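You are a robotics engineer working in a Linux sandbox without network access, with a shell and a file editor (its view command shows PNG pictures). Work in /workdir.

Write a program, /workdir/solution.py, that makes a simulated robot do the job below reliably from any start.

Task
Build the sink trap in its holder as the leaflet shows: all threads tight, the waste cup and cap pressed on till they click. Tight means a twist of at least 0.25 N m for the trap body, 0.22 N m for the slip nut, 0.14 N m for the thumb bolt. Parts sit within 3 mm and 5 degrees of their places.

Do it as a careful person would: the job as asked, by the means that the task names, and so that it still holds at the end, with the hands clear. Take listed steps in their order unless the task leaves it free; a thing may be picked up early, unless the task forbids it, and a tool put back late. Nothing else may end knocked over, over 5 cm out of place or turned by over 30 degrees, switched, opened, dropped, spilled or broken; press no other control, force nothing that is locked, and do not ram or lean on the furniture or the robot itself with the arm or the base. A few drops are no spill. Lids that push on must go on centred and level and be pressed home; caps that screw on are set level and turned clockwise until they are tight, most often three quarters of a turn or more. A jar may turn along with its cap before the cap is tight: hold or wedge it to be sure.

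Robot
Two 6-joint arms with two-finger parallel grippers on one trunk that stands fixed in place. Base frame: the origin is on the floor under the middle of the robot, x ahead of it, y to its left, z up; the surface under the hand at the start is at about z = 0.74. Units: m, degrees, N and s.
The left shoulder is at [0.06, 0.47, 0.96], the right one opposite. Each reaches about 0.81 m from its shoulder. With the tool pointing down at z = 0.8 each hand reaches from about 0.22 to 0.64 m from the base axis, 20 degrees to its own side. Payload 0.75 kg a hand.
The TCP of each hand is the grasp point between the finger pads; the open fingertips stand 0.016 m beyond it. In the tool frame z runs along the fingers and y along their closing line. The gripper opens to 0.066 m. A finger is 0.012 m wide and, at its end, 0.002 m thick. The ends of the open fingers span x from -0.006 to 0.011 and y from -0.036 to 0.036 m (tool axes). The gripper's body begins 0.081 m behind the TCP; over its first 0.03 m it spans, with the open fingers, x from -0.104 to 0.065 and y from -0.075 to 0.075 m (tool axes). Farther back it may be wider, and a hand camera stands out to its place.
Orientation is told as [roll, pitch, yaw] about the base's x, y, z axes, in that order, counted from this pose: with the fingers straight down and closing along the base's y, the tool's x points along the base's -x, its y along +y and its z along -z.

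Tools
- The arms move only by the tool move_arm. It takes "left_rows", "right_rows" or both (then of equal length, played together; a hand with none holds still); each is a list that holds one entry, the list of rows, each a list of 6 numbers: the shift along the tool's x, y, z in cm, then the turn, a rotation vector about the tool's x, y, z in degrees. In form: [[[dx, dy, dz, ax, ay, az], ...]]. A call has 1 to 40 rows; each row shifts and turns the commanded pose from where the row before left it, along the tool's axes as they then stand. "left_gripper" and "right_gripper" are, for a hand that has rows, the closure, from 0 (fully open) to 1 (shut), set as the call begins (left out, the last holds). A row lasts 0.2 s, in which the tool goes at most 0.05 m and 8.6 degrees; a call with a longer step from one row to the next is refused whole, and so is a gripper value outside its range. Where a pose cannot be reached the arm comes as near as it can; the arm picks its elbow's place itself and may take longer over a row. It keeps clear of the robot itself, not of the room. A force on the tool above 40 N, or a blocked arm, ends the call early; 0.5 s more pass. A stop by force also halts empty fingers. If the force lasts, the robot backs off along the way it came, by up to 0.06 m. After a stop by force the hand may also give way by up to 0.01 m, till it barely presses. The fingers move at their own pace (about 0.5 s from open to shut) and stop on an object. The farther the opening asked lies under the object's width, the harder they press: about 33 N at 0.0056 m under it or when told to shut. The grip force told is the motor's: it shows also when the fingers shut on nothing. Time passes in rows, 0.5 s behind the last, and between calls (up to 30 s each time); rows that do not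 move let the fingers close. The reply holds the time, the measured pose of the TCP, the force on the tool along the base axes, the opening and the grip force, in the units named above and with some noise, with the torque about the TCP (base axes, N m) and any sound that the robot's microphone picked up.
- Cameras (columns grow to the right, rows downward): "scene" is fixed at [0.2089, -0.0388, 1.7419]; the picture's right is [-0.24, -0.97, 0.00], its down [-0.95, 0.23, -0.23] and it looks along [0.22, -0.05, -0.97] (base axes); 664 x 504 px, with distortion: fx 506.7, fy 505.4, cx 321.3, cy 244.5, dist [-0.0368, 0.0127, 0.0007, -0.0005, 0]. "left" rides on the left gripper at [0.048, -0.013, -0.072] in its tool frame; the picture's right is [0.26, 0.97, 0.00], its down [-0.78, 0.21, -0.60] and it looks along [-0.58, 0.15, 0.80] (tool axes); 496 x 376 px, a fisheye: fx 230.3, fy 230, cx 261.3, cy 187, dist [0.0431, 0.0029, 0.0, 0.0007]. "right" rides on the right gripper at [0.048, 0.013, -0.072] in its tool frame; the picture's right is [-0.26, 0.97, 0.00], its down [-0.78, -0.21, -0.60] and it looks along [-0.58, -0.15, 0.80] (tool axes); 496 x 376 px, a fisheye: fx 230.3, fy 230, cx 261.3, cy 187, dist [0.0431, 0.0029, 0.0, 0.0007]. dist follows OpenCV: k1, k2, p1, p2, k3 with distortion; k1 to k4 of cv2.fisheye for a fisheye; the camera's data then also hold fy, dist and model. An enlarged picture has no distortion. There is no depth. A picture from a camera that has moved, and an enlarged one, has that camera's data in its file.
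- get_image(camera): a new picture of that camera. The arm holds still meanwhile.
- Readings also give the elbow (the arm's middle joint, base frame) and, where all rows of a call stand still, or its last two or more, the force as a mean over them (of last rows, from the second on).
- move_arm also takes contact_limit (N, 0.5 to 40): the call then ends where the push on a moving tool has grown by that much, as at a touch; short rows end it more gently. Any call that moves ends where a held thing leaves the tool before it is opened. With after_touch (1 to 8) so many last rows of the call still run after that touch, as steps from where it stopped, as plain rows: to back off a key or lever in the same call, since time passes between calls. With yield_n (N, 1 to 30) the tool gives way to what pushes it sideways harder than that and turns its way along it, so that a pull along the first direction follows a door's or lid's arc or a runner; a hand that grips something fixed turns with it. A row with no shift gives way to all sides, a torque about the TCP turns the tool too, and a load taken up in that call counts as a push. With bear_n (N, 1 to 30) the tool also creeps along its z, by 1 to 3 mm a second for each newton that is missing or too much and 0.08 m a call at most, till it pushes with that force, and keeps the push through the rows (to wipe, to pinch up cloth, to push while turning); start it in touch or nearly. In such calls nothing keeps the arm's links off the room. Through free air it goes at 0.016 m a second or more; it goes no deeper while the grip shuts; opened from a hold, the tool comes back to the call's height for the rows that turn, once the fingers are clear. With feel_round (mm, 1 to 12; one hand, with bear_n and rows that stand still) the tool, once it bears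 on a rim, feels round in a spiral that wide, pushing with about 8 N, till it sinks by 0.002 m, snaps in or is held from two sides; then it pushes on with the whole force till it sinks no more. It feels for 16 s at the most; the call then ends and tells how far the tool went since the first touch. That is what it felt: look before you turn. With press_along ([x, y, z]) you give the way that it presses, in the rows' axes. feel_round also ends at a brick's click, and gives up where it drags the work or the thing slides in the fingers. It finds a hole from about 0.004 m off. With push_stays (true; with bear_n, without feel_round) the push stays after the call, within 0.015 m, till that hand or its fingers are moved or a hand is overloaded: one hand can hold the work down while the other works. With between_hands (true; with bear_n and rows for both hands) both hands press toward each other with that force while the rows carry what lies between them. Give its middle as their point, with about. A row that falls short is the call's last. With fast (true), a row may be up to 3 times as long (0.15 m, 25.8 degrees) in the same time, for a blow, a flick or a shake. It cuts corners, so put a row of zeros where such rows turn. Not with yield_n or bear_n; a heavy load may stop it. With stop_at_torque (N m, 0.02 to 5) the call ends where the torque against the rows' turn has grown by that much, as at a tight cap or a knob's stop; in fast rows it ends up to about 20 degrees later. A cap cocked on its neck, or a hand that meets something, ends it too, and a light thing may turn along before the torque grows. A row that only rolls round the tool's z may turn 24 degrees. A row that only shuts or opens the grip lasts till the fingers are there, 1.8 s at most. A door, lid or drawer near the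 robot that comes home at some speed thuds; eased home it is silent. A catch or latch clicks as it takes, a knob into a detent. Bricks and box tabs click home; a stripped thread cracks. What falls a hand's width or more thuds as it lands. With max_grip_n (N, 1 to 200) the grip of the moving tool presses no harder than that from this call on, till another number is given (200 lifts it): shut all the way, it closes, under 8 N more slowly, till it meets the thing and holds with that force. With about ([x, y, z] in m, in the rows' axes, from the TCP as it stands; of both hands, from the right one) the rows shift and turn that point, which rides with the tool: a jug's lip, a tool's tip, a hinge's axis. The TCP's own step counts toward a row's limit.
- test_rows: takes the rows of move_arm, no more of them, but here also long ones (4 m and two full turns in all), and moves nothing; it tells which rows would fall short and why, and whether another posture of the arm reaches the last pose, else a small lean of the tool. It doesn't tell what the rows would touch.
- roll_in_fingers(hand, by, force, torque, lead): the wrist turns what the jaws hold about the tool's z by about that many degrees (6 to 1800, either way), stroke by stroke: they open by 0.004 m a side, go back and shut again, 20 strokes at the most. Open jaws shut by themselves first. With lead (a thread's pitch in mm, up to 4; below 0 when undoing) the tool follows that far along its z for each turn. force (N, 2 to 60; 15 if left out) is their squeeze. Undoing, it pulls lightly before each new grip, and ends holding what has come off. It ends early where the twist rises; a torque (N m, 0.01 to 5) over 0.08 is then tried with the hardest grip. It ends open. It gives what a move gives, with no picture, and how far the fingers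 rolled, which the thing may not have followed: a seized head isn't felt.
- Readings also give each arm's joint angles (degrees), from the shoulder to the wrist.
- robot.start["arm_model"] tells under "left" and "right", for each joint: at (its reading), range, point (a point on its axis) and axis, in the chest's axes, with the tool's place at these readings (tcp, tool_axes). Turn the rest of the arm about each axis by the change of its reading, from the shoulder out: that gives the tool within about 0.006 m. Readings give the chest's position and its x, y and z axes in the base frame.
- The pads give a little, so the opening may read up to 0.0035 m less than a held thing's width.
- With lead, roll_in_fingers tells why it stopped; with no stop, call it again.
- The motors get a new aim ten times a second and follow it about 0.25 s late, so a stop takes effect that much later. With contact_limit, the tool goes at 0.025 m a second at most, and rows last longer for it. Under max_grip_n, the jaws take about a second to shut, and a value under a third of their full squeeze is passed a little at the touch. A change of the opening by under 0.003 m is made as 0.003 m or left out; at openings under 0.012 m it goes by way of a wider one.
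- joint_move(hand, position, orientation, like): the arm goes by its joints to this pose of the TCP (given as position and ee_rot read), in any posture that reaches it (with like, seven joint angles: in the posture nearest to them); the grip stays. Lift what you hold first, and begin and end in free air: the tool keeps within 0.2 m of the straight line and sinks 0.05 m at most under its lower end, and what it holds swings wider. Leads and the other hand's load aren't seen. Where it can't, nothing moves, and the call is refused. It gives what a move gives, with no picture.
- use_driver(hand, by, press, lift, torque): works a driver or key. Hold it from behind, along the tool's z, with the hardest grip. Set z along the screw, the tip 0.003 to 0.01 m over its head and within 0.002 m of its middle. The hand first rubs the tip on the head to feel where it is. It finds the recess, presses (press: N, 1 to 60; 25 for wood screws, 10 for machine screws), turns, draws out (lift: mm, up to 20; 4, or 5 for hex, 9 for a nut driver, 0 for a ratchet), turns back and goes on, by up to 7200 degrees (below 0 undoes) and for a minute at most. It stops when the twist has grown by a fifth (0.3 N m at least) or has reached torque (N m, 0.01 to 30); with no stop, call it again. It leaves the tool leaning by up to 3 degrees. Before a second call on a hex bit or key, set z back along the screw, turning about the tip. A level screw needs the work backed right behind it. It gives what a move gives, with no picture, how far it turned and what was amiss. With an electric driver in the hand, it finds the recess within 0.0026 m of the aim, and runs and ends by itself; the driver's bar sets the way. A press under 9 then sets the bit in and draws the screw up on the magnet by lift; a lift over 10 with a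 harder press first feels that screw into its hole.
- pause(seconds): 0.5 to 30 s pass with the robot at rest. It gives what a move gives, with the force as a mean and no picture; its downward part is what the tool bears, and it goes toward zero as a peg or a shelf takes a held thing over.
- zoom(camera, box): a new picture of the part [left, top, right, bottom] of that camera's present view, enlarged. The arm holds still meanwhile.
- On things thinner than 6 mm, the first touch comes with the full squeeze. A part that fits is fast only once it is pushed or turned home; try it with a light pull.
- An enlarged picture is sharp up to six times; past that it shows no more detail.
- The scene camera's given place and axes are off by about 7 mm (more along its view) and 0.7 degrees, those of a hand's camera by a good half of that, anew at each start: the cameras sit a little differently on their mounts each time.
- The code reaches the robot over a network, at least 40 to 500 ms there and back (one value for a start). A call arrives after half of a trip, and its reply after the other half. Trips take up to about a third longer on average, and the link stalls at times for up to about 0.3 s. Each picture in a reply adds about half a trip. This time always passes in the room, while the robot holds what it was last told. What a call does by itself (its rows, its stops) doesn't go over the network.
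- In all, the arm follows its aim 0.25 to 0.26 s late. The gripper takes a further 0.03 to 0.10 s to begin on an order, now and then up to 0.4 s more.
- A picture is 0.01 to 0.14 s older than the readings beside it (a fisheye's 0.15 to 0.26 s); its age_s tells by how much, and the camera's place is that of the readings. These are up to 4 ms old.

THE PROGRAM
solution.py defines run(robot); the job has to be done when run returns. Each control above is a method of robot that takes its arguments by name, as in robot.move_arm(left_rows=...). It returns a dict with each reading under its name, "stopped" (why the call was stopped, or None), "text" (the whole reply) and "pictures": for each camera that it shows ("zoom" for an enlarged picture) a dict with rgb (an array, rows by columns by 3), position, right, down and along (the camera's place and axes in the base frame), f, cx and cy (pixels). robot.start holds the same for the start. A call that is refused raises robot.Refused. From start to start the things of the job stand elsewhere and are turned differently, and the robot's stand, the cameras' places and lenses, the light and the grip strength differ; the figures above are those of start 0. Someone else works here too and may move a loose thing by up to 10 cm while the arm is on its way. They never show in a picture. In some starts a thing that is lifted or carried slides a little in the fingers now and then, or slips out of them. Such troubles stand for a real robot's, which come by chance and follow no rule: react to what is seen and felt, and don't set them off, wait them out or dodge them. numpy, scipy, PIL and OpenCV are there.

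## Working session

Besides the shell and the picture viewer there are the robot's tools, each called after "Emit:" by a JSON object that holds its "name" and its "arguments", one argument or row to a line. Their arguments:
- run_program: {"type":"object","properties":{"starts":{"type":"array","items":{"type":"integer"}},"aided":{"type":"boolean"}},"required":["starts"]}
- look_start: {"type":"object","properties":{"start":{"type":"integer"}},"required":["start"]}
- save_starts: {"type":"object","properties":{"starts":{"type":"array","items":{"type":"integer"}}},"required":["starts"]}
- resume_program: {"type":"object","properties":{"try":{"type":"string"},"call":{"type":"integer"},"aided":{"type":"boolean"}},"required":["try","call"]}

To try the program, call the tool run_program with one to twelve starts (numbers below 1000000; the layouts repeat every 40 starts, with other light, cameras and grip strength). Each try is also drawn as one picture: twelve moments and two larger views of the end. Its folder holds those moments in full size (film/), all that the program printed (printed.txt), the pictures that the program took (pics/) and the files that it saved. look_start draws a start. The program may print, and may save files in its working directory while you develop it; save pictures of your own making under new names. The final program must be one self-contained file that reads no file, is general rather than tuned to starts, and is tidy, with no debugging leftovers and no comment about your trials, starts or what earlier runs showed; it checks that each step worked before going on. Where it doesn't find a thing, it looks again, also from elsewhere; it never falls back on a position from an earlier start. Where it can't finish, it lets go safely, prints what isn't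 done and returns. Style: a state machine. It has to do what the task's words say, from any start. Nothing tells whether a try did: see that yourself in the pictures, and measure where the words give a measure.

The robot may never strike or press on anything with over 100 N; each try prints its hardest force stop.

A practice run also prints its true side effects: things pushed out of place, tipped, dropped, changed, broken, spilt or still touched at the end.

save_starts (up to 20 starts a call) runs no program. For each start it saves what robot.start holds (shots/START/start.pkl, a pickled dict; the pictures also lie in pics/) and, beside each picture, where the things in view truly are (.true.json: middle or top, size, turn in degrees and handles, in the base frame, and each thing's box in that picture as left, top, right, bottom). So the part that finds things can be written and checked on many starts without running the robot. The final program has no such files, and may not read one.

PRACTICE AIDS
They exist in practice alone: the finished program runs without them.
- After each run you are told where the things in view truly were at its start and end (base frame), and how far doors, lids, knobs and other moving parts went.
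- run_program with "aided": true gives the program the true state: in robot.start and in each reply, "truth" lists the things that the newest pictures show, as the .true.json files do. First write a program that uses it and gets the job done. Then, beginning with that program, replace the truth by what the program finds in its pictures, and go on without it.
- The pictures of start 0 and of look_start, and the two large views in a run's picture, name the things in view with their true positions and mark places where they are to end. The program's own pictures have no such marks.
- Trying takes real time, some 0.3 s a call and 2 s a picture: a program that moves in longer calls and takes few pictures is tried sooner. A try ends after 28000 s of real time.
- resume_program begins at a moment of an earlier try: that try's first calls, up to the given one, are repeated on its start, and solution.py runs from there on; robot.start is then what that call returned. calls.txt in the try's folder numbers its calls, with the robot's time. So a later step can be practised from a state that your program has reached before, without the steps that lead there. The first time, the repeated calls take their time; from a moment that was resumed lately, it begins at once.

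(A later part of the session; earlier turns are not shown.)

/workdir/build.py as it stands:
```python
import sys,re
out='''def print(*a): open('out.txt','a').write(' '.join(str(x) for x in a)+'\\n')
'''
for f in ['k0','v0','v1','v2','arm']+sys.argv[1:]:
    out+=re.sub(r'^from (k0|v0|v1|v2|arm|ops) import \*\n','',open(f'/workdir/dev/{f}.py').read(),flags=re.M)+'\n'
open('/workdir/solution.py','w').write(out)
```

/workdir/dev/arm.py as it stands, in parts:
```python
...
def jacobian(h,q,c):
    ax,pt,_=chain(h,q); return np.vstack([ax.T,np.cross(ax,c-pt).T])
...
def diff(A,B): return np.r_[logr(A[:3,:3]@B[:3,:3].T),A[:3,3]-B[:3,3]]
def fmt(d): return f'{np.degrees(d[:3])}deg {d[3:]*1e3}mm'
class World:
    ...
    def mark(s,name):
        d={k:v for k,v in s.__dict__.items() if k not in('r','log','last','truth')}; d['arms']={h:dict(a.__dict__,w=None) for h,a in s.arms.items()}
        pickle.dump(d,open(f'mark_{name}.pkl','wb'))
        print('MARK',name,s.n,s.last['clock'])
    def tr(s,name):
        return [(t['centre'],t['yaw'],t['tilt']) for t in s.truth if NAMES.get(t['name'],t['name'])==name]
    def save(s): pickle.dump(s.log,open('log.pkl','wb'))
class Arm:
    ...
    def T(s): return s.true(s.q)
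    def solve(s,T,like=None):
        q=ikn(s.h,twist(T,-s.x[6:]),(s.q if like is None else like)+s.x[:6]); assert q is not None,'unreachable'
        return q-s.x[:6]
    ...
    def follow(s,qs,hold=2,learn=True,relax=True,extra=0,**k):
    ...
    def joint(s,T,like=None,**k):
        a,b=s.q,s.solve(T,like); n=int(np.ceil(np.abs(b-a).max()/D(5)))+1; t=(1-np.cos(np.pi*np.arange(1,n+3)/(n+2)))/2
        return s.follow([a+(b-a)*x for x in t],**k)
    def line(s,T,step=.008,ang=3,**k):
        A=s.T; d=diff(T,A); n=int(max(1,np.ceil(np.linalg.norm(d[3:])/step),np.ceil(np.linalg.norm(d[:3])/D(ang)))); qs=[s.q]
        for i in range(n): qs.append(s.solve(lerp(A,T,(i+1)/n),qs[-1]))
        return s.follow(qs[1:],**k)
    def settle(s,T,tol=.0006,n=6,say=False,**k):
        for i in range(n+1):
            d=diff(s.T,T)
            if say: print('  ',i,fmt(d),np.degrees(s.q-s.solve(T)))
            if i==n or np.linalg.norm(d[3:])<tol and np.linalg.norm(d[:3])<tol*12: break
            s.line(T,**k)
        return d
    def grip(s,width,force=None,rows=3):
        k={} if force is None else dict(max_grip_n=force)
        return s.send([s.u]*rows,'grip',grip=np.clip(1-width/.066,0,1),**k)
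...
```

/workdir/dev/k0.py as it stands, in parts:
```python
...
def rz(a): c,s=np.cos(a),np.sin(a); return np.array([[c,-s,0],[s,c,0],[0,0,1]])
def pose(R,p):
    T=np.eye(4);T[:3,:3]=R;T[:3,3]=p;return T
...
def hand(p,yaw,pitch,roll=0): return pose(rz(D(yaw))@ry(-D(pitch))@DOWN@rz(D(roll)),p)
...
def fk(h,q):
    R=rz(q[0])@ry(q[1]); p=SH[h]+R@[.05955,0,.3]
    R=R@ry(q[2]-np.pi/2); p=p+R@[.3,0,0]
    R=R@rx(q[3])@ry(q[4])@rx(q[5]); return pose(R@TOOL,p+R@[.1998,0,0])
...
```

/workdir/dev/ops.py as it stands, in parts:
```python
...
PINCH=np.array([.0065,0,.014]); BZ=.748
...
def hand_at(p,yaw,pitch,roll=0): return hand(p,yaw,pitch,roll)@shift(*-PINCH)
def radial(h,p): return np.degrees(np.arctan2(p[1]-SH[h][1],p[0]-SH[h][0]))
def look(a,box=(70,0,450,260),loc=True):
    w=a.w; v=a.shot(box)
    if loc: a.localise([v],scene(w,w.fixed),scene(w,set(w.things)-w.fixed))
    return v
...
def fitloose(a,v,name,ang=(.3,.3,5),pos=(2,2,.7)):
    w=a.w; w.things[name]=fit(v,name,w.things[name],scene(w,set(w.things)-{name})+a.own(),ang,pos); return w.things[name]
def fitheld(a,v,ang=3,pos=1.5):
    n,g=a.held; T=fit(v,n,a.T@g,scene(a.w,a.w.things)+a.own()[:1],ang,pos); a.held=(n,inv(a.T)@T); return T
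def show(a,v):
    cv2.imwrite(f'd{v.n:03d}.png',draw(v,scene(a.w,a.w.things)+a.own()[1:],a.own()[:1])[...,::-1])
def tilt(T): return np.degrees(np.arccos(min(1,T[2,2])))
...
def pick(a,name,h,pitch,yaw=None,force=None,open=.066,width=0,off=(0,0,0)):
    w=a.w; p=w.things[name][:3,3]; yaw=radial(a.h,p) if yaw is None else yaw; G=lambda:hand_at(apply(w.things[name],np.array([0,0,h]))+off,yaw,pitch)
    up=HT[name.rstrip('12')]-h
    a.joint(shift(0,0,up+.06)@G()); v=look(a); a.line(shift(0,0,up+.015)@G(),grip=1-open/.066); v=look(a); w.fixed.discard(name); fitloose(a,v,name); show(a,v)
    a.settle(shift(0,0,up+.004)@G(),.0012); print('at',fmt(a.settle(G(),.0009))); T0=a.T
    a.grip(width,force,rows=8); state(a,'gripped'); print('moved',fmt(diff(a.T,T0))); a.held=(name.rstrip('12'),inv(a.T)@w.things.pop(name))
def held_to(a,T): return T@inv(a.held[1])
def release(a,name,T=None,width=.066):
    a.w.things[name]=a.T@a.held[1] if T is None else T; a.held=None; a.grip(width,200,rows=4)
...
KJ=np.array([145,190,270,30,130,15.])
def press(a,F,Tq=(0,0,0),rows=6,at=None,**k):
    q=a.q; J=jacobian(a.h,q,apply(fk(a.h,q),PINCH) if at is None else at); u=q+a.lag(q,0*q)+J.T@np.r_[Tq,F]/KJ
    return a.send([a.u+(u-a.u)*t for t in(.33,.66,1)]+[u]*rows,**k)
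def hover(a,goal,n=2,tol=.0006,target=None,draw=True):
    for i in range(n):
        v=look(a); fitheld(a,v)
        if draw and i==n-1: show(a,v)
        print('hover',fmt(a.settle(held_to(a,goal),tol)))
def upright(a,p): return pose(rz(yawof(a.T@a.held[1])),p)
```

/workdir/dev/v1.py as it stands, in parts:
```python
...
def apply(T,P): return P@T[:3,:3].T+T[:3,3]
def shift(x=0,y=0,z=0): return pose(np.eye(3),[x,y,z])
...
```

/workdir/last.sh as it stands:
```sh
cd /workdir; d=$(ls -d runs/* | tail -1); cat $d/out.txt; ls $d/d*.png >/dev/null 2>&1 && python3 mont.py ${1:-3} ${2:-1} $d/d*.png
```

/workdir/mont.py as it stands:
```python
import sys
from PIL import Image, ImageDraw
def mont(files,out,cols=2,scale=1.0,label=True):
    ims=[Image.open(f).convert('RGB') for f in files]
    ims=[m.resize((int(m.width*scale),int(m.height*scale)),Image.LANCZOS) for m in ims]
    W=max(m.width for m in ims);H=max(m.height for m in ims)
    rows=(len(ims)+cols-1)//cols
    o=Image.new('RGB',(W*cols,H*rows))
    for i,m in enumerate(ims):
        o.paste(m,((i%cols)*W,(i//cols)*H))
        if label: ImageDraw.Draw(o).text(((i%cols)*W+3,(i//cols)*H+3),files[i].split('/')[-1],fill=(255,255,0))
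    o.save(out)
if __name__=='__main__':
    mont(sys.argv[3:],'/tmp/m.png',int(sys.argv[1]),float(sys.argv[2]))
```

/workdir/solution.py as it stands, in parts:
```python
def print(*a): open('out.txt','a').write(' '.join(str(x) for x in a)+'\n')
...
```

View /tmp/m.png

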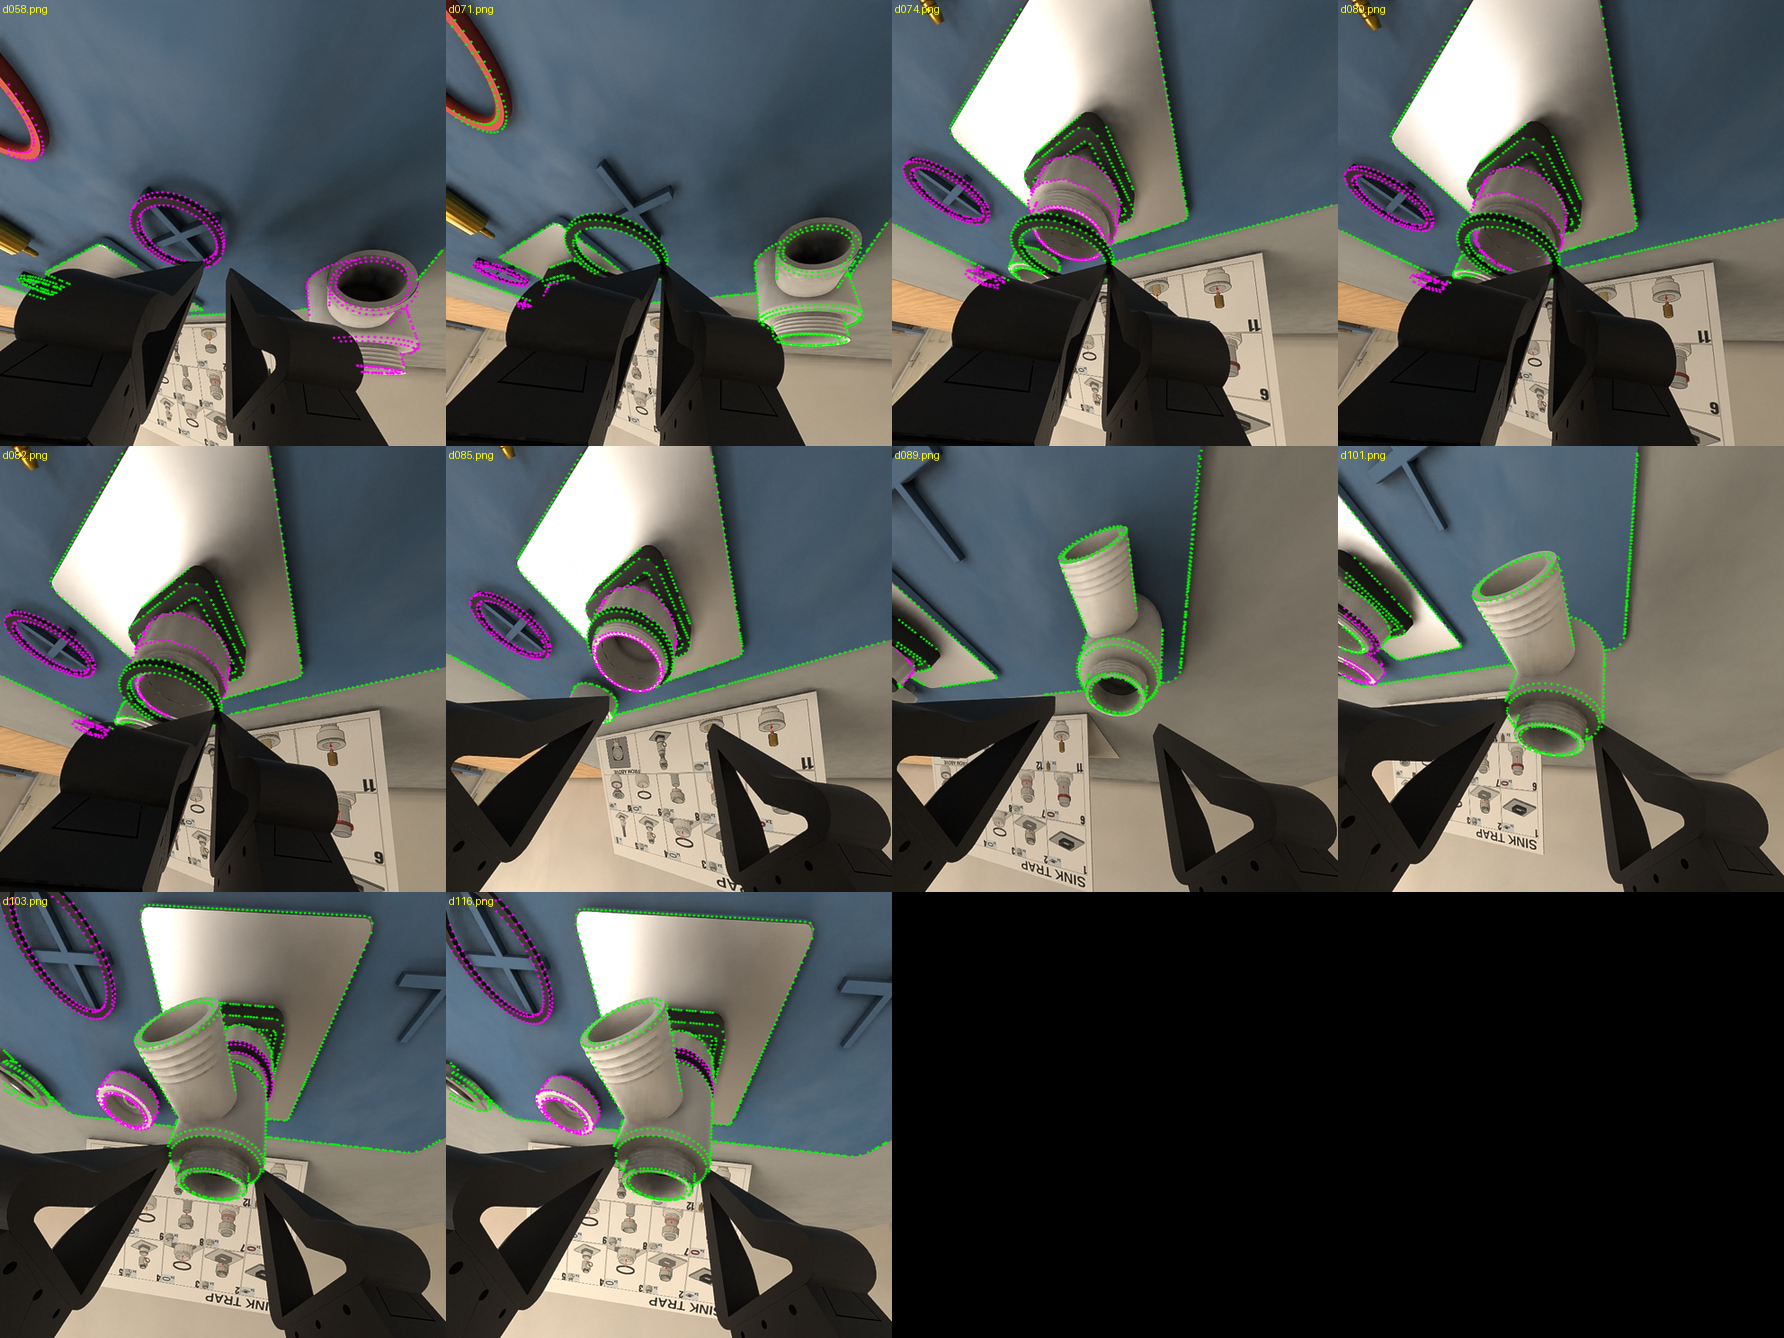

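```bash
cd /workdir; cat >> dev/ops.py <<'EOF'
def about(c,deg): return shift(*c)@pose(rz(D(deg)),[0,0,0])@shift(*-c)
def turn(a,T0,c,d0,d1,F=0,Tq=0,step=4,**k):
    qs=[a.q]; n=int(np.ceil(abs(d1-d0)/step)); dz=apply(a.T,PINCH)[2]-apply(T0,PINCH)[2]
    for i in range(n): qs.append(a.solve(shift(0,0,dz if F else 0)@about(c,d0+(d1-d0)*(i+1)/n)@T0,qs[-1]))
    J=jacobian(a.h,qs[-1],apply(fk(a.h,qs[-1]),PINCH)); return a.follow(qs[1:],extra=J.T@np.r_[0,0,Tq,0,0,-F]/KJ,learn=not F,**k)
def brief(a,names,t=''):
    w=a.w; r=w.last; extra=[l for l in r['text'].split('\n') if not l.startswith(('clock','left','right','chest'))]
    P=apply(a.T,PINCH); print(t,'z',round(P[2]*1e3,1),'F',a.F,'Mz',round((a.Tq+np.cross(a.T[:3,3]-P,a.F))[2],2),a.width,*[f'{n}:{(np.array(x[0])*1e3).round().astype(int).tolist()},{x[1]:.0f},{x[2]}' for n in names for x in w.tr(n)[:1]],*extra)
EOF
cat > dev/x9.py <<'EOF'
def run(robot):
    w=World(robot,'/workdir/runs/015_start4/mark_f.pkl'); L,R=w.arms['left'],w.arms['right']; N=['body','sed','trap holder']
    try:
        a=L; top=apply(w.things['sed'],np.array([0,0,.056])); goal=upright(a,top)
        for z in (-.001,-.005,-.009):
            a.line(held_to(a,shift(0,0,z)@goal),learn=False); brief(a,N,z)
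        press(a,(0,0,-5)); brief(a,N,'p'); T0=a.T
        for i in range(5): turn(a,T0,top,-15*i,-15*i-15,F=4,relax=False); brief(a,N,i)
        press(a,(0,0,0)); v=look(a); fitheld(a,v); show(a,v); release(a,'body'); brief(a,N,'rel'); yaw=radial('left',top)
        a.line(shift(0,0,.012)@a.T)
        for k in range(5):
            G=hand_at(apply(w.things['body'],np.array([0,0,.0615])),yaw+40,35); a.line(shift(0,0,.003)@G,ang=6,grip=.1); v=look(a); T=fitloose(a,v,'body',(1,1,15),1.5); show(a,v)
            c=apply(T,np.array([0,0,.0615])); G=hand_at(c,yaw+40,35); a.settle(G,.001,3); w.mark(f'g{k}'); a.grip(0,200,rows=5); brief(a,N,'grip'); T0=a.T
            for i in range(5):
                turn(a,T0,c,-16*i,-16*i-16,F=3,relax=False); brief(a,N,f'{k}.{i}')
                if abs(w.tr('trap holder')[0][1]+90)>6: return
            press(a,(0,0,0)); w.things['body']=about(c,-80)@T; a.grip(.06,rows=3)
    finally: w.save()
EOF
python3 build.py ops x9; sed -i 's#cat $d/out.txt#grep -v "^loc.*q=0.[89]" $d/out.txt | sed "s/ sd .*//"#' last.sh
```

```text
(no output)
```

Emit:
{"name": "resume_program", "arguments": {
  "try": "015_start4",
  "call": 116,
  "aided": true
}}

```text
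start 4: the program ran to its end; ended at 342 s after 73 calls; force stops 0; side effects: none; picture: runs/016_start4/film.png
truly, at the start (base frame, m): sediment cup middle [0.553, 0.11, 0.776], turned -90.0 degrees; sealing ring middle [0.458, 0.11, 0.757], turned -90.0 degrees; dip tube middle [0.338, 0.184, 0.795], turned -66.0 degrees; red washer middle [0.377, 0.082, 0.751], turned 8.0 degrees; sealing ring middle [0.458, -0.14, 0.757], turned -90.0 degrees; waste strainer middle [0.554, -0.291, 0.754], turned 92.0 degrees; trap body middle [0.538, 0.205, 0.782], turned -90.0 degrees; slip nut middle [0.324, -0.06, 0.757], turned -32.0 degrees; waste cup middle [0.553, -0.14, 0.768], turned -90.0 degrees; thumb bolt middle [0.402, -0.028, 0.758], turned 80.0 degrees; waste cap middle [0.372, -0.243, 0.755], turned -166.0 degrees; blue work board middle [0.468, -0.015, 0.751], turned -90.0 degrees; trap holder middle [0.503, -0.015, 0.762], turned -90.0 degrees
truly, at the end (base frame, m): sediment cup middle [0.504, -0.016, 0.786], turned -90.0 degrees; sealing ring middle [0.504, -0.015, 0.804], turned -89.0 degrees; dip tube middle [0.339, 0.183, 0.795], turned -67.0 degrees; red washer middle [0.378, 0.081, 0.751], turned 8.0 degrees; sealing ring middle [0.459, -0.141, 0.757], turned -90.0 degrees; waste strainer middle [0.555, -0.291, 0.753], turned 91.0 degrees; trap body middle [0.504, -0.001, 0.844], turned -179.0 degrees; slip nut middle [0.324, -0.06, 0.757], turned -32.0 degrees; waste cup middle [0.554, -0.141, 0.768], turned -90.0 degrees; thumb bolt middle [0.403, -0.026, 0.758], turned 71.0 degrees; waste cap middle [0.373, -0.244, 0.755], turned -166.0 degrees; trap holder middle [0.504, -0.016, 0.762], turned -90.0 degrees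; blue work board middle [0.469, -0.016, 0.751], turned -90.0 degrees; sink trap leaflet middle [0.76, -0.09, 0.873], turned -89.0 degrees
```

```bash
sh /workdir/last.sh 4 .9
```

```text
-0.001 z 862.5 F [ 5.  -5.9 -1.1] Mz 0.02 0.0559 body:[490, -20, 848],-74,1 sed:[504, -15, 786],-90,1 trap holder:[504, -16, 762],-90,0
-0.005 z 863.4 F [ 1. -1.  0.] Mz 0.04 0.0559 body:[490, -20, 849],-74,1 sed:[504, -16, 787],-90,1 trap holder:[504, -16, 762],-90,0
-0.009 z 862.8 F [-6.1  7.3  0.1] Mz -0.09 0.0559 body:[492, -21, 848],-74,2 sed:[505, -17, 787],-90,2 trap holder:[504, -16, 762],-90,0
p z 863.5 F [-0.3  0.8  4.5] Mz -0.02 0.0559 body:[492, -21, 848],-74,2 sed:[505, -17, 786],-90,2 trap holder:[504, -16, 762],-90,0
0 z 861.9 F [ 5.2 -8.1  1.7] Mz 0.08 0.0559 body:[489, -17, 847],-89,0 sed:[504, -16, 786],-91,0 trap holder:[504, -16, 762],-90,0
1 z 861.8 F [ 5.8 -7.1  3.5] Mz 0.05 0.0559 body:[490, -13, 847],-104,0 sed:[504, -16, 786],-91,0 trap holder:[504, -16, 762],-90,0
2 z 862.2 F [-6.9  7.3  3.6] Mz 0.09 0.0559 body:[491, -10, 847],-119,1 sed:[504, -16, 786],-91,1 trap holder:[504, -16, 762],-90,0
3 z 862.5 F [-8.9  7.9  4.8] Mz 0.11 0.0559 body:[494, -7, 847],-134,1 sed:[504, -17, 786],-90,1 trap holder:[504, -16, 762],-90,0
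4 z 862.4 F [-8.9  7.1  5.3] Mz 0.1 0.0559 body:[496, -5, 847],-149,1 sed:[504, -17, 786],-90,1 trap holder:[504, -16, 762],-90,0
fit body #127 q=0.79 n=319 [ 0.29  0.03 -0.14]deg [0.07 0.54 0.12]mm
rel z 862.8 F [-2.3  2.1 -0.6] Mz 0.0 0.0659 body:[496, -3, 847],-149,0 sed:[504, -16, 786],-90,0 trap holder:[504, -16, 762],-90,0
fit body #131 q=0.82 n=276 [-0.87 -0.8   4.67]deg [ 0.85 -0.   -1.53]mm
MARK g0 132 225.6
grip z 874.6 F [ 2.6 -4.3  0.9] Mz 0.09 0.0385 body:[497, -3, 847],-149,0 sed:[504, -16, 786],-90,0 trap holder:[504, -16, 762],-90,0
0.0 z 874.6 F [ 5.1 -8.2  1.8] Mz 0.08 0.0385 body:[500, -1, 847],-164,0 sed:[504, -16, 786],-92,0 trap holder:[504, -16, 762],-90,0
0.1 z 874.3 F [ 6.  -7.1  2.4] Mz 0.08 0.0385 body:[503, 0, 847],180,0 sed:[504, -16, 786],-92,0 trap holder:[504, -16, 762],-90,0
0.2 z 874.1 F [-5.7  4.7  2.5] Mz 0.07 0.0385 body:[508, -2, 847],164,0 sed:[504, -16, 786],-92,0 trap holder:[504, -16, 762],-90,0
0.3 z 874.5 F [-5.3  2.6  5.2] Mz 0.08 0.0385 body:[512, -3, 847],149,0 sed:[504, -16, 786],-92,0 trap holder:[504, -16, 762],-90,0
0.4 z 874.1 F [-8.8  6.3  3.8] Mz 0.13 0.0385 body:[515, -6, 846],133,0 sed:[504, -16, 786],-92,0 trap holder:[504, -16, 762],-90,0
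fit body #142 q=0.80 n=252 [ 0.33 -0.49  1.96]deg [ 0.41  0.81 -0.88]mm
MARK g1 143 248.6
grip z 873.8 F [ 2.2 -2.8  0.4] Mz -0.01 0.0385 body:[515, -6, 846],133,0 sed:[504, -16, 786],-92,0 trap holder:[504, -16, 762],-90,0
1.0 z 873.4 F [ 7.2 -8.7  1.6] Mz 0.11 0.0385 body:[517, -9, 846],117,0 sed:[504, -16, 786],-92,0 trap holder:[504, -16, 762],-90,0
1.1 z 872.8 F [ 6.  -8.4  1.4] Mz 0.07 0.0385 body:[518, -13, 846],101,0 sed:[504, -16, 786],-92,0 trap holder:[504, -16, 762],-90,0
1.2 z 873.1 F [-4.7  5.3  4.2] Mz 0.07 0.0385 body:[519, -17, 846],85,0 sed:[504, -16, 786],-92,0 trap holder:[504, -16, 762],-90,0
1.3 z 873.0 F [-6.1  4.7  3.8] Mz 0.1 0.0385 body:[517, -21, 846],69,0 sed:[504, -16, 786],-92,0 trap holder:[504, -16, 762],-90,0
1.4 z 873.7 F [-8.   6.8  4.1] Mz 0.13 0.0385 body:[516, -25, 846],53,0 sed:[504, -16, 786],-92,0 trap holder:[504, -16, 762],-90,0
fit body #153 q=0.79 n=242 [ 0.47 -0.53 -4.14]deg [ 0.55  0.24 -0.66]mm
MARK g2 156 274.6
grip z 874.4 F [-1.6  1.7 -0.4] Mz -0.02 0.0385 body:[516, -25, 846],54,0 sed:[504, -16, 786],-92,0 trap holder:[504, -16, 762],-90,0
2.0 z 873.3 F [ 5.6 -7.8  2.8] Mz 0.09 0.0385 body:[512, -27, 846],38,1 sed:[504, -16, 786],-92,1 trap holder:[504, -16, 762],-90,0
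2.1 z 873.3 F [ 6.2 -7.1  2.2] Mz 0.09 0.0385 body:[509, -29, 846],22,0 sed:[504, -16, 786],-92,0 trap holder:[504, -16, 762],-90,0
2.2 z 873.4 F [-6.   4.5  5.4] Mz 0.08 0.0385 body:[505, -31, 845],6,0 sed:[504, -16, 786],-92,0 trap holder:[504, -16, 762],-90,0
2.3 z 872.9 F [-7.8  5.3  6.5] Mz 0.13 0.0385 body:[502, -31, 845],-9,0 sed:[504, -16, 786],-92,0 trap holder:[504, -16, 762],-90,0
2.4 z 873.1 F [-8.8  6.2  5.1] Mz 0.15 0.0385 body:[497, -30, 845],-25,1 sed:[504, -16, 786],-92,0 trap holder:[504, -16, 762],-90,0
fit body #166 q=0.80 n=263 [ 0.42 -0.48 -0.79]deg [ 0.66  0.29 -0.37]mm
MARK g3 168 299.1
grip z 872.6 F [ 1.2 -0.5 -0.5] Mz 0.08 0.0385 body:[498, -30, 845],-24,0 sed:[504, -16, 786],-91,0 trap holder:[504, -16, 762],-90,0
3.0 z 872.3 F [ 6.7 -8.7  2.9] Mz 0.09 0.0385 body:[494, -27, 845],-40,0 sed:[504, -16, 786],-92,0 trap holder:[504, -16, 762],-90,0
3.1 z 872.1 F [ 6.3 -7.4  2.2] Mz 0.05 0.0385 body:[491, -24, 845],-56,0 sed:[504, -16, 786],-92,0 trap holder:[504, -16, 762],-90,0
3.2 z 872.1 F [-6.1  6.2  4.7] Mz 0.05 0.0385 body:[490, -21, 845],-72,0 sed:[504, -16, 786],-92,0 trap holder:[504, -16, 762],-90,0
3.3 z 871.8 F [-7.   5.2  5. ] Mz 0.12 0.0385 body:[489, -16, 845],-88,0 sed:[504, -16, 786],-92,0 trap holder:[504, -16, 762],-90,0
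3.4 z 871.8 F [-9.1  6.8  4.6] Mz 0.15 0.0385 body:[489, -13, 845],-104,0 sed:[504, -16, 786],-92,0 trap holder:[504, -16, 762],-90,0
fit body #178 q=0.78 n=325 [-0.31  0.25  4.91]deg [-1.95 -0.23  0.31]mm
MARK g4 181 325.2
grip z 878.1 F [-3.5  5.3  0.5] Mz -0.06 0.0381 body:[490, -13, 845],-101,0 sed:[504, -16, 786],-89,0 trap holder:[504, -16, 762],-90,0
4.0 z 877.0 F [ 5.3 -7.8  2.8] Mz 0.1 0.0381 body:[491, -10, 845],-117,0 sed:[504, -16, 786],-91,0 trap holder:[504, -16, 762],-90,0
4.1 z 877.3 F [ 3.8 -4.8  1.6] Mz 0.05 0.0381 body:[493, -6, 845],-132,0 sed:[504, -16, 786],-91,0 trap holder:[504, -16, 762],-90,0
4.2 z 877.0 F [-6.2  6.1  4.9] Mz 0.07 0.0381 body:[497, -4, 845],-149,0 sed:[504, -16, 786],-91,0 trap holder:[504, -16, 762],-90,0
4.3 z 877.0 F [-7.   7.6  6.8] Mz 0.11 0.0381 body:[500, -3, 845],-164,1 sed:[504, -17, 786],-91,1 trap holder:[504, -16, 762],-90,0
4.4 z 876.7 F [-7.8  6.3  5.8] Mz 0.07 0.0381 body:[504, -2, 844],-180,0 sed:[504, -16, 786],-91,0 trap holder:[504, -16, 762],-90,0
```

```bash
cd /workdir; cat > dev/x10.py <<'EOF'
def run(robot):
    w=World(robot,'/workdir/runs/016_start4/mark_g3.pkl'); L,R=w.arms['left'],w.arms['right']; N=['body','sed','trap holder']
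    try:
        a=L; top=apply(w.things['sed'],np.array([0,0,.056])); yaw=radial('left',top); T=w.things['body']; c=apply(T,np.array([0,0,.0615])); sw=80
        for k in range(9):
            if k:
                G=hand_at(apply(w.things['body'],np.array([0,0,.0615])),yaw+50,35); a.line(G,ang=6,grip=.1); v=look(a); T=fitloose(a,v,'body',(1,1,15),1.5); print(T[:3,3]*1e3)
                c=apply(T,np.array([0,0,.0615])); G=hand_at(c,yaw+50,35); print(fmt(a.settle(G,.0012,3))); w.mark(f'g{k}'); sw=100
            a.grip(0,200,rows=5); T0=a.T; fine=w.tr('body')[0][0][2]<.8415; n=10 if fine else 1
            for i in range(n):
                turn(a,T0,c,-sw*i/n,-sw*(i+1)/n,F=3,relax=False); brief(a,N,f'{k}.{i}')
                if abs(w.tr('trap holder')[0][1]+90)>6: return
            press(a,(0,0,0)); w.things['body']=about(c,-sw)@T; a.grip(.06,rows=3)
    finally: w.save()
EOF
python3 build.py ops x10
```

```text
(no output)
```

Emit:
{"name": "resume_program", "arguments": {
  "try": "016_start4",
  "call": 168,
  "aided": true
}}

```text
start 4: the program ran to its end; ended at 508 s after 89 calls; force stops 0; side effects: none; picture: runs/017_start4/film.png
truly, at the start (base frame, m): sediment cup middle [0.553, 0.11, 0.776], turned -90.0 degrees; sealing ring middle [0.458, 0.11, 0.757], turned -90.0 degrees; dip tube middle [0.338, 0.184, 0.795], turned -66.0 degrees; red washer middle [0.377, 0.082, 0.751], turned 8.0 degrees; sealing ring middle [0.458, -0.14, 0.757], turned -90.0 degrees; waste strainer middle [0.554, -0.291, 0.754], turned 92.0 degrees; trap body middle [0.538, 0.205, 0.782], turned -90.0 degrees; slip nut middle [0.324, -0.06, 0.757], turned -32.0 degrees; waste cup middle [0.553, -0.14, 0.768], turned -90.0 degrees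; thumb bolt middle [0.402, -0.028, 0.758], turned 80.0 degrees; waste cap middle [0.372, -0.243, 0.755], turned -166.0 degrees; blue work board middle [0.468, -0.015, 0.751], turned -90.0 degrees; trap holder middle [0.503, -0.015, 0.762], turned -90.0 degrees
truly, at the end (base frame, m): sediment cup middle [0.504, -0.015, 0.786], turned -92.0 degrees; sealing ring middle [0.505, -0.014, 0.804], turned -94.0 degrees; dip tube middle [0.339, 0.184, 0.795], turned -67.0 degrees; red washer middle [0.378, 0.082, 0.751], turned 8.0 degrees; sealing ring middle [0.459, -0.14, 0.757], turned -90.0 degrees; waste strainer middle [0.555, -0.291, 0.753], turned 91.0 degrees; trap body middle [0.489, -0.016, 0.84], turned -88.0 degrees; slip nut middle [0.323, -0.06, 0.757], turned -32.0 degrees; waste cup middle [0.554, -0.14, 0.768], turned -90.0 degrees; thumb bolt middle [0.403, -0.026, 0.758], turned 71.0 degrees; waste cap middle [0.373, -0.243, 0.755], turned -166.0 degrees; trap holder middle [0.504, -0.015, 0.762], turned -91.0 degrees; blue work board middle [0.469, -0.015, 0.751], turned -90.0 degrees; sink trap leaflet middle [0.76, -0.09, 0.873], turned -89.0 degrees
```

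```bash
sh /workdir/last.sh 4 .9 | sed 's/trap holder/H/'
```

```text
0.0 z 872.1 F [-7.8  4.5  2.9] Mz 0.15 0.0385 body:[489, -12, 845],-104,0 sed:[504, -16, 786],-92,0 H:[504, -16, 762],-90,0
fit body #174 q=0.77 n=324 [0.56 0.27 5.94]deg [-1.65  0.88  0.03]mm
[501.21 -14.95 811.  ]
[-0.07  0.03 -0.06]deg [ 0.84  0.01 -0.51]mm
MARK g1 175 317.7
1.0 z 871.2 F [-8.1  5.7  3.5] Mz 0.11 0.0385 body:[510, -2, 844],156,0 sed:[504, -16, 786],-92,0 H:[504, -16, 762],-90,0
fit body #181 q=0.80 n=253 [-0.24 -0.37 -0.15]deg [ 1.41 -0.17 -1.32]mm
[502.88 -15.06 809.69]
[-0.08  0.1   0.03]deg [-0.93 -0.64  0.4 ]mm
MARK g2 181 335.1
2.0 z 870.0 F [-9.8  6.8  3.7] Mz 0.17 0.0381 body:[517, -24, 843],58,0 sed:[504, -16, 786],-92,0 H:[504, -16, 762],-90,0
fit body #187 q=0.80 n=234 [ 0.54 -1.35 -3.31]deg [0.61 0.21 0.59]mm
[502.79 -15.19 810.28]
[ 0.25 -0.05 -0.33]deg [-0.29 -0.82 -2.58]mm
MARK g3 190 358.6
3.0 z 868.0 F [-6.6  4.   4.1] Mz 0.14 0.0385 body:[494, -28, 843],-41,1 sed:[504, -16, 786],-92,1 H:[504, -16, 762],-90,0
fit body #196 q=0.82 n=308 [ 0.8  -1.45  5.24]deg [ 1.87  0.72 -1.83]mm
[503.29 -15.79 808.45]
[ 0.06 -0.03  0.17]deg [-0.13  0.11 -0.53]mm
MARK g4 199 381.2
4.0 z 868.2 F [-9.4  6.7  3.8] Mz 0.13 0.0385 body:[494, -6, 843],-138,1 sed:[504, -16, 786],-92,1 H:[504, -16, 762],-90,0
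fit body #205 q=0.79 n=275 [ 0.63 -0.32  6.19]deg [ 0.68  1.32 -0.48]mm
[501.9  -15.58 807.97]
[ 0.05 -0.01  0.26]deg [ 0.75  1.08 -3.81]mm
MARK g5 208 403.7
5.0 z 865.9 F [-9.2  6.7  4.8] Mz 0.17 0.0385 body:[517, -8, 841],125,0 sed:[504, -16, 786],-92,0 H:[504, -16, 762],-90,0
fit body #214 q=0.80 n=240 [-0.27 -1.08 -8.68]deg [ 2.04  0.11 -1.12]mm
[503.31 -14.44 806.84]
[0.22 0.37 0.1 ]deg [-0.44  1.52 -7.34]mm
MARK g6 217 426.1
6.0 z 867.1 F [-8.9  5.   1.9] Mz 0.1 0.0385 body:[512, -29, 841],29,0 sed:[504, -16, 786],-92,0 H:[504, -16, 762],-90,0
fit body #223 q=0.81 n=261 [ 0.37 -0.67 10.74]deg [-0.23 -0.35 -0.56]mm
[502.55 -15.19 806.29]
[0.12 0.12 0.06]deg [-0.14  0.04 -1.9 ]mm
MARK g7 226 448.7
7.0 z 865.5 F [ 7.2 -9.9  1.7] Mz 0.15 0.0385 body:[508, -29, 841],20,1 sed:[503, -15, 786],-91,1 H:[504, -16, 762],-90,0
7.1 z 865.6 F [ 6.2 -8.4  2.2] Mz 0.09 0.0385 body:[505, -30, 841],10,0 sed:[503, -15, 786],-91,0 H:[504, -16, 762],-90,0
7.2 z 865.4 F [ 6.7 -7.9  1.5] Mz 0.09 0.0385 body:[503, -30, 841],0,1 sed:[503, -15, 786],-91,1 H:[504, -16, 762],-90,0
7.3 z 865.2 F [ 6.7 -7.7  0.2] Mz 0.04 0.0385 body:[500, -29, 841],-10,1 sed:[503, -15, 786],-90,1 H:[504, -16, 762],-90,0
7.4 z 865.3 F [ 2.8 -4.1  0. ] Mz 0.06 0.0385 body:[497, -28, 841],-21,1 sed:[503, -15, 786],-90,1 H:[504, -16, 762],-90,0
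7.5 z 864.9 F [-5.5  4.8  3.2] Mz 0.03 0.0385 body:[495, -28, 840],-30,1 sed:[503, -15, 786],-91,1 H:[504, -16, 762],-90,0
7.6 z 864.8 F [-5.5  3.5  3.6] Mz 0.09 0.0385 body:[493, -27, 840],-41,0 sed:[503, -15, 786],-91,0 H:[504, -16, 762],-90,0
7.7 z 864.7 F [-6.1  4.6  4.4] Mz 0.09 0.0385 body:[492, -25, 840],-50,0 sed:[504, -15, 786],-92,0 H:[504, -16, 762],-90,0
7.8 z 865.5 F [-6.2  4.8  4.4] Mz 0.13 0.0385 body:[490, -23, 840],-60,0 sed:[504, -15, 786],-92,0 H:[504, -16, 762],-90,0
7.9 z 864.3 F [-9.1  6.1  3.3] Mz 0.09 0.0385 body:[490, -21, 840],-70,0 sed:[504, -16, 786],-92,0 H:[504, -16, 762],-90,0
fit body #241 q=0.78 n=325 [-0.03  1.02  1.18]deg [-1.24 -0.06 -0.48]mm
[500.56 -15.93 805.8 ]
[0.07 0.05 0.38]deg [-0.01  0.86  1.41]mm
MARK g8 244 483.4
8.0 z 868.8 F [  7.2 -10.3   3.9] Mz 0.24 0.0385 body:[489, -17, 840],-78,1 sed:[504, -15, 786],-92,1 H:[504, -16, 762],-90,0
8.1 z 868.4 F [ 7.  -9.8  2.9] Mz 0.54 0.0381 body:[488, -15, 840],-83,2 sed:[504, -15, 787],-92,2 H:[504, -16, 762],-90,0
8.2 z 867.6 F [ 5.5 -9.7  3.2] Mz 0.44 0.0385 body:[489, -16, 840],-85,1 sed:[504, -15, 786],-92,1 H:[504, -16, 762],-90,0
8.3 z 866.7 F [ 5.4 -7.4  3.4] Mz 0.23 0.0381 body:[489, -16, 840],-85,1 sed:[504, -15, 786],-92,1 H:[504, -16, 762],-90,0
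8.4 z 866.2 F [ 5.  -6.   4.1] Mz 0.54 0.0385 body:[489, -16, 840],-85,0 sed:[504, -15, 786],-92,0 H:[504, -16, 762],-90,0
8.5 z 865.6 F [-6.9  5.5  6.6] Mz 0.29 0.0385 body:[489, -17, 840],-85,0 sed:[504, -15, 786],-92,0 H:[504, -16, 762],-90,0
8.6 z 864.8 F [-7.2  4.7  5.9] Mz 0.57 0.0381 body:[489, -17, 840],-85,0 sed:[504, -15, 786],-92,0 H:[504, -16, 762],-90,0
8.7 z 864.2 F [-7.2  4.3  5.8] Mz 0.45 0.0385 body:[489, -17, 840],-86,0 sed:[504, -15, 786],-92,0 H:[504, -16, 762],-90,0
8.8 z 863.3 F [-8.1  6.5  6.9] Mz 0.5 0.0381 body:[489, -17, 840],-86,0 sed:[504, -16, 786],-92,0 H:[504, -16, 762],-90,0
8.9 z 863.7 F [-9.   7.2  6.3] Mz 0.7 0.0385 body:[491, -16, 841],-89,1 sed:[505, -15, 786],-93,1 H:[504, -15, 762],-91,0
```

```bash
cd /workdir
cat > dev/x11.py <<'EOF'
def run(robot):
    w=World(robot,'/workdir/runs/016_start4/mark_g3.pkl'); w=World(robot,'/workdir/runs/017_start4/mark_g8.pkl'); L,R=w.arms['left'],w.arms['right']; N=['body','sed','trap holder']
    try:
        a=L; T=w.things['body']; c=apply(T,np.array([0,0,.0615])); a.grip(0,200,rows=5); turn(a,a.T,c,0,-25,F=3,relax=False); brief(a,N); press(a,(0,0,0)); a.grip(.06,rows=3); w.things['body']=about(c,-15)@T
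        a.line(shift(0,0,.04)@a.T); a.joint(hand_at(c+[0,0,.03],radial('left',c),40),grip=0); v=look(a); T=fitloose(a,v,'body',(.3,.3,8),1.5); print(T[:3,3]*1e3); w.fixed|={'body','ring1'}; top=apply(T,np.array([0,0,.068]))
        a.joint(hand_at([.42,.2,.95],-30,30))
        pick(a,'tube',.08,40,yaw=-30,open=.05); a.line(shift(0,0,.15)@a.T,step=.02); yaw=radial('left',top); a.joint(hand_at(top+[0,0,.1],yaw,40))
        goal=upright(a,top+[0,0,.012]); hover(a,goal,1); goal[2,3]-=.009; hover(a,goal,2); w.mark('h'); N=['tube','body']
        for z in (-.008,-.02,-.03,-.04,-.05):
            g=held_to(a,shift(0,0,z)@goal); a.line(g,learn=False); brief(a,N,z)
            if diff(a.T,g)[5]>.004: break
        for f in (5,10,15,0): press(a,(0,0,-f)); brief(a,N,f)
        v=look(a); fitheld(a,v); show(a,v); release(a,'tube',width=.05); brief(a,N); a.line(shift(0,0,.04)@a.T); v=look(a); T=fitloose(a,v,'tube',(1,1,0.1),1.5); show(a,v); print(T[:3,3]*1e3); top=apply(T,np.array([0,0,.095])); w.mark('i')
        a.joint(hand_at([.4,.12,.98],-45,40)); pick(a,'washer',.004,35,open=.055,width=.036); a.line(shift(0,0,.05)@a.T); v=look(a); print(tilt(fitheld(a,v))); show(a,v); N=['washer','tube']; brief(a,N); w.mark('j')
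        a.line(shift(0,0,.15)@a.T,step=.02); a.joint(hand_at(top+[0,0,.03],yaw,35)); goal=upright(a,top+[0,0,.012]); hover(a,goal,1); goal[2,3]-=.009; hover(a,goal,2); w.mark('k')
        for z in (-.008,-.02,-.03,-.04,-.05):
            g=held_to(a,shift(0,0,z)@goal); a.line(g,learn=False); brief(a,N,z)
            if diff(a.T,g)[5]>.004: break
        for f in (5,0): press(a,(0,0,-f)); brief(a,N,f)
        release(a,'washer',width=.055); a.line(shift(0,0,.06)@a.T); v=look(a); T=fitloose(a,v,'washer',(3,3,0.1),2); show(a,v); brief(a,N)
        a.joint(hand([.4,.35,1.05],0,20)); w.mark('l')
    finally: w.save()
EOF
python3 build.py ops x11
```

```text
(no output)
```

Emit:
{"name": "resume_program", "arguments": {
  "try": "017_start4",
  "call": 244,
  "aided": true
}}

```text
start 4: the program crashed; ended at 674 s after 102 calls; force stops 0; side effects: bt washer is still touched; picture: runs/018_start4/film.png
truly, at the start (base frame, m): sediment cup middle [0.553, 0.11, 0.776], turned -90.0 degrees; sealing ring middle [0.458, 0.11, 0.757], turned -90.0 degrees; dip tube middle [0.338, 0.184, 0.795], turned -66.0 degrees; red washer middle [0.377, 0.082, 0.751], turned 8.0 degrees; sealing ring middle [0.458, -0.14, 0.757], turned -90.0 degrees; waste strainer middle [0.554, -0.291, 0.754], turned 92.0 degrees; trap body middle [0.538, 0.205, 0.782], turned -90.0 degrees; slip nut middle [0.324, -0.06, 0.757], turned -32.0 degrees; waste cup middle [0.553, -0.14, 0.768], turned -90.0 degrees; thumb bolt middle [0.402, -0.028, 0.758], turned 80.0 degrees; waste cap middle [0.372, -0.243, 0.755], turned -166.0 degrees; blue work board middle [0.468, -0.015, 0.751], turned -90.0 degrees; trap holder middle [0.503, -0.015, 0.762], turned -90.0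 degrees
truly, at the end (base frame, m): sediment cup middle [0.553, -0.024, 0.799], turned -92.0 degrees; sealing ring middle [0.571, -0.023, 0.801], turned -92.0 degrees; dip tube middle [0.653, -0.028, 0.815], turned -91.0 degrees; red washer middle [0.495, 0.185, 1.012], turned 138.0 degrees; sealing ring middle [0.459, -0.14, 0.757], turned -90.0 degrees; waste strainer middle [0.555, -0.292, 0.753], turned 90.0 degrees; trap body middle [0.605, -0.028, 0.821], turned -91.0 degrees; slip nut middle [0.323, -0.06, 0.757], turned -32.0 degrees; waste cup middle [0.554, -0.141, 0.768], turned -90.0 degrees; thumb bolt middle [0.404, -0.026, 0.758], turned 71.0 degrees; waste cap middle [0.373, -0.243, 0.755], turned -166.0 degrees; trap holder middle [0.519, -0.022, 0.762], turned -93.0 degrees; blue work board middle [0.469, -0.015, 0.751], turned -90.0 degrees; sink trap leaflet middle [0.762, -0.09, 0.873], turned -89.0 degrees
Traceback (most recent call last):
  File "solution.py", line 463, in run
    a.line(shift(0,0,.15)@a.T,step=.02); a.joint(hand_at(top+[0,0,.03],yaw,35)); goal=upright(a,top+[0,0,.012]); hover(a,goal,1); goal[2,3]-=.009; hover(a,goal,2); w.mark('k')
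                                                                                                                                                   ~~~~~^^^^^^^^^^
  File "solution.py", line 436, in hover
    v=look(a); fitheld(a,v)
  File "solution.py", line 402, in look
    if loc: a.localise([v],scene(w,w.fixed),scene(w,set(w.things)-w.fixed))
            ~~~~~~~~~~^^^^^^^^^^^^^^^^^^^^^^^^^^^^^^^^^^^^^^^^^^^^^^^^^^^^^
  File "solution.py", line 368, in localise
    H,q,n=locate(vs,things,list(others)+s.own(),S*(1+tr))
          ~~~~~~^^^^^^^^^^^^^^^^^^^^^^^^^^^^^^^^^^^^^^^^^
  File "solution.py", line 242, in locate
    c=vs[0].T[:3,3].copy(); F=coarse(vs,things,others,c,cov,rounds); F,H,q,n=fine(vs,things,others,c,cov,F)
                                                                             ~~~~^^^^^^^^^^^^^^^^^^^^^^^^^^
  File "solution.py", line 235, in fine
    J,off,st=[np.vstack(a) for a in zip(*rows)]; x=np.zeros(6); acc=np.r_[logr(F[:3,:3]),F[:3,3]-c]
    ^^^^^^^^
ValueError: not enough values to unpack (expected 3, got 0)
```

```bash
sh /workdir/last.sh 4 .9 | sed 's/trap holder/H/'
```

```text
 z 868.5 F [ 6.2 -9.4  2.9] Mz 0.64 0.0385 body:[489, -15, 840],-85,2 sed:[504, -15, 786],-92,2 H:[504, -16, 762],-90,0
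fit body #251 q=0.77 n=299 [ 0.15 -0.39  0.93]deg [ 1.    0.01 -0.67]mm
[501.41 -15.6  805.14]
fit tube #256 q=0.84 n=165 [-0.05 -0.07  0.  ]deg [ 0.52 -0.72 -0.19]mm
at [-0.33 -0.12 -0.13]deg [ 0.26 -0.79  3.3 ]mm
gripped z 831.7 F [0.5 0.1 0.7] Tq [-0.05  0.06 -0.05] w 0.0311 gf 30.5 []
moved [-0.32 -0.19 -0.15]deg [ 0.01 -1.31  1.05]mm
fit tube #272 q=0.82 n=156 [ 0.32 -0.67 -0.02]deg [ 0.7  -1.75  1.12]mm
hover [0.13 0.06 0.3 ]deg [ 0.41  0.96 -0.45]mm
fit tube #279 q=0.83 n=156 [-0.06 -0.13 -0.  ]deg [ 0.01 -0.01  0.05]mm
hover [ 0.1  -0.06  0.09]deg [ 0.2   0.15 -1.26]mm
fit tube #286 q=0.84 n=159 [0.   0.18 0.  ]deg [-0.2   0.01 -0.01]mm
hover [0.64 0.32 0.03]deg [ 0.08  0.9  -4.9 ]mm
MARK h 292 572.5
-0.008 z 951.6 F [ 3.8 -5.2  1.5] Mz -0.02 0.0307 tube:[505, -16, 915],-83,1 body:[489, -18, 840],-83,0
-0.02 z 939.6 F [-0.9  0.7 -0.7] Mz 0.02 0.0307 tube:[502, -14, 903],-83,0 body:[488, -17, 840],-83,1
-0.03 z 930.1 F [-1.5  1.6 -1.7] Mz 0.04 0.0307 tube:[503, -14, 894],-83,0 body:[489, -17, 840],-83,1
-0.04 z 923.1 F [-3.3  3.6 -0.2] Mz -0.01 0.0307 tube:[503, -14, 887],-83,1 body:[489, -17, 840],-83,1
-0.05 z 922.7 F [-4.4  3.5  1.3] Mz 0.01 0.0307 tube:[505, -15, 887],-83,1 body:[489, -18, 840],-83,0
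5 z 923.1 F [-1.3 -0.2  2.4] Mz -0.02 0.0307 tube:[505, -15, 887],-83,1 body:[489, -18, 840],-83,0
10 z 923.0 F [0.8 0.6 7.4] Mz 0.01 0.0307 tube:[505, -15, 886],-83,1 body:[489, -18, 840],-83,0
15 z 922.8 F [-1.   1.2 15. ] Mz -0.04 0.0307 tube:[504, -15, 886],-83,0 body:[489, -17, 840],-83,0
0 z 923.8 F [-0.1 -1.5  0.2] Mz 0.02 0.0307 tube:[505, -15, 887],-83,0 body:[489, -17, 840],-83,0
fit tube #302 q=0.84 n=118 [1.78 2.1  0.01]deg [-2.47  1.81  0.07]mm
 z 923.5 F [-2.   2.3 -1.2] Mz -0.02 0.05 tube:[505, -15, 886],-83,0 body:[489, -17, 840],-83,0
fit tube #305 q=0.80 n=149 [-0.8  -0.73  0.  ]deg [-0.48 -0.3  -0.8 ]mm
[501.91 -14.81 839.43]
MARK i 305 596.5
fit washer #310 q=0.89 n=133 [-0.09 -0.06 -0.  ]deg [-0.29 -0.04  0.87]mm
at [-2.14  1.92  3.46]deg [ 1.43 -1.47  1.55]mm
gripped z 754.1 F [ 0.1  1.2 -0.6] Tq [0.14 0.06 0.04] w 0.0392 gf 18.1 []
moved [ 0.11 -0.02 -0.03]deg [0.39 0.15 0.16]mm
fit washer #320 q=0.87 n=121 [-0.14 -0.16  0.01]deg [ 0.13 -0.52  0.59]mm
1.9113125587077917
 z 757.9 F [ 0.7 -1.5 -2.5] Mz 0.07 0.0392 washer:[381, 82, 756],11,2 tube:[505, -15, 886],-83,0
MARK j 320 624.2
fit washer #323 q=0.87 n=121 [-0.02  0.01 -0.  ]deg [ 0.01 -0.01 -0.01]mm
hover [-21.04 -56.87  92.51]deg [ 47.77 134.37 -15.95]mm
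fit washer #333 q=0.68 n=120 [-0.56 -0.46 -0.96]deg [-0.51  0.37  0.33]mm
hover [-14.35 -99.96  79.19]deg [-21.65 188.29  60.72]mm
```

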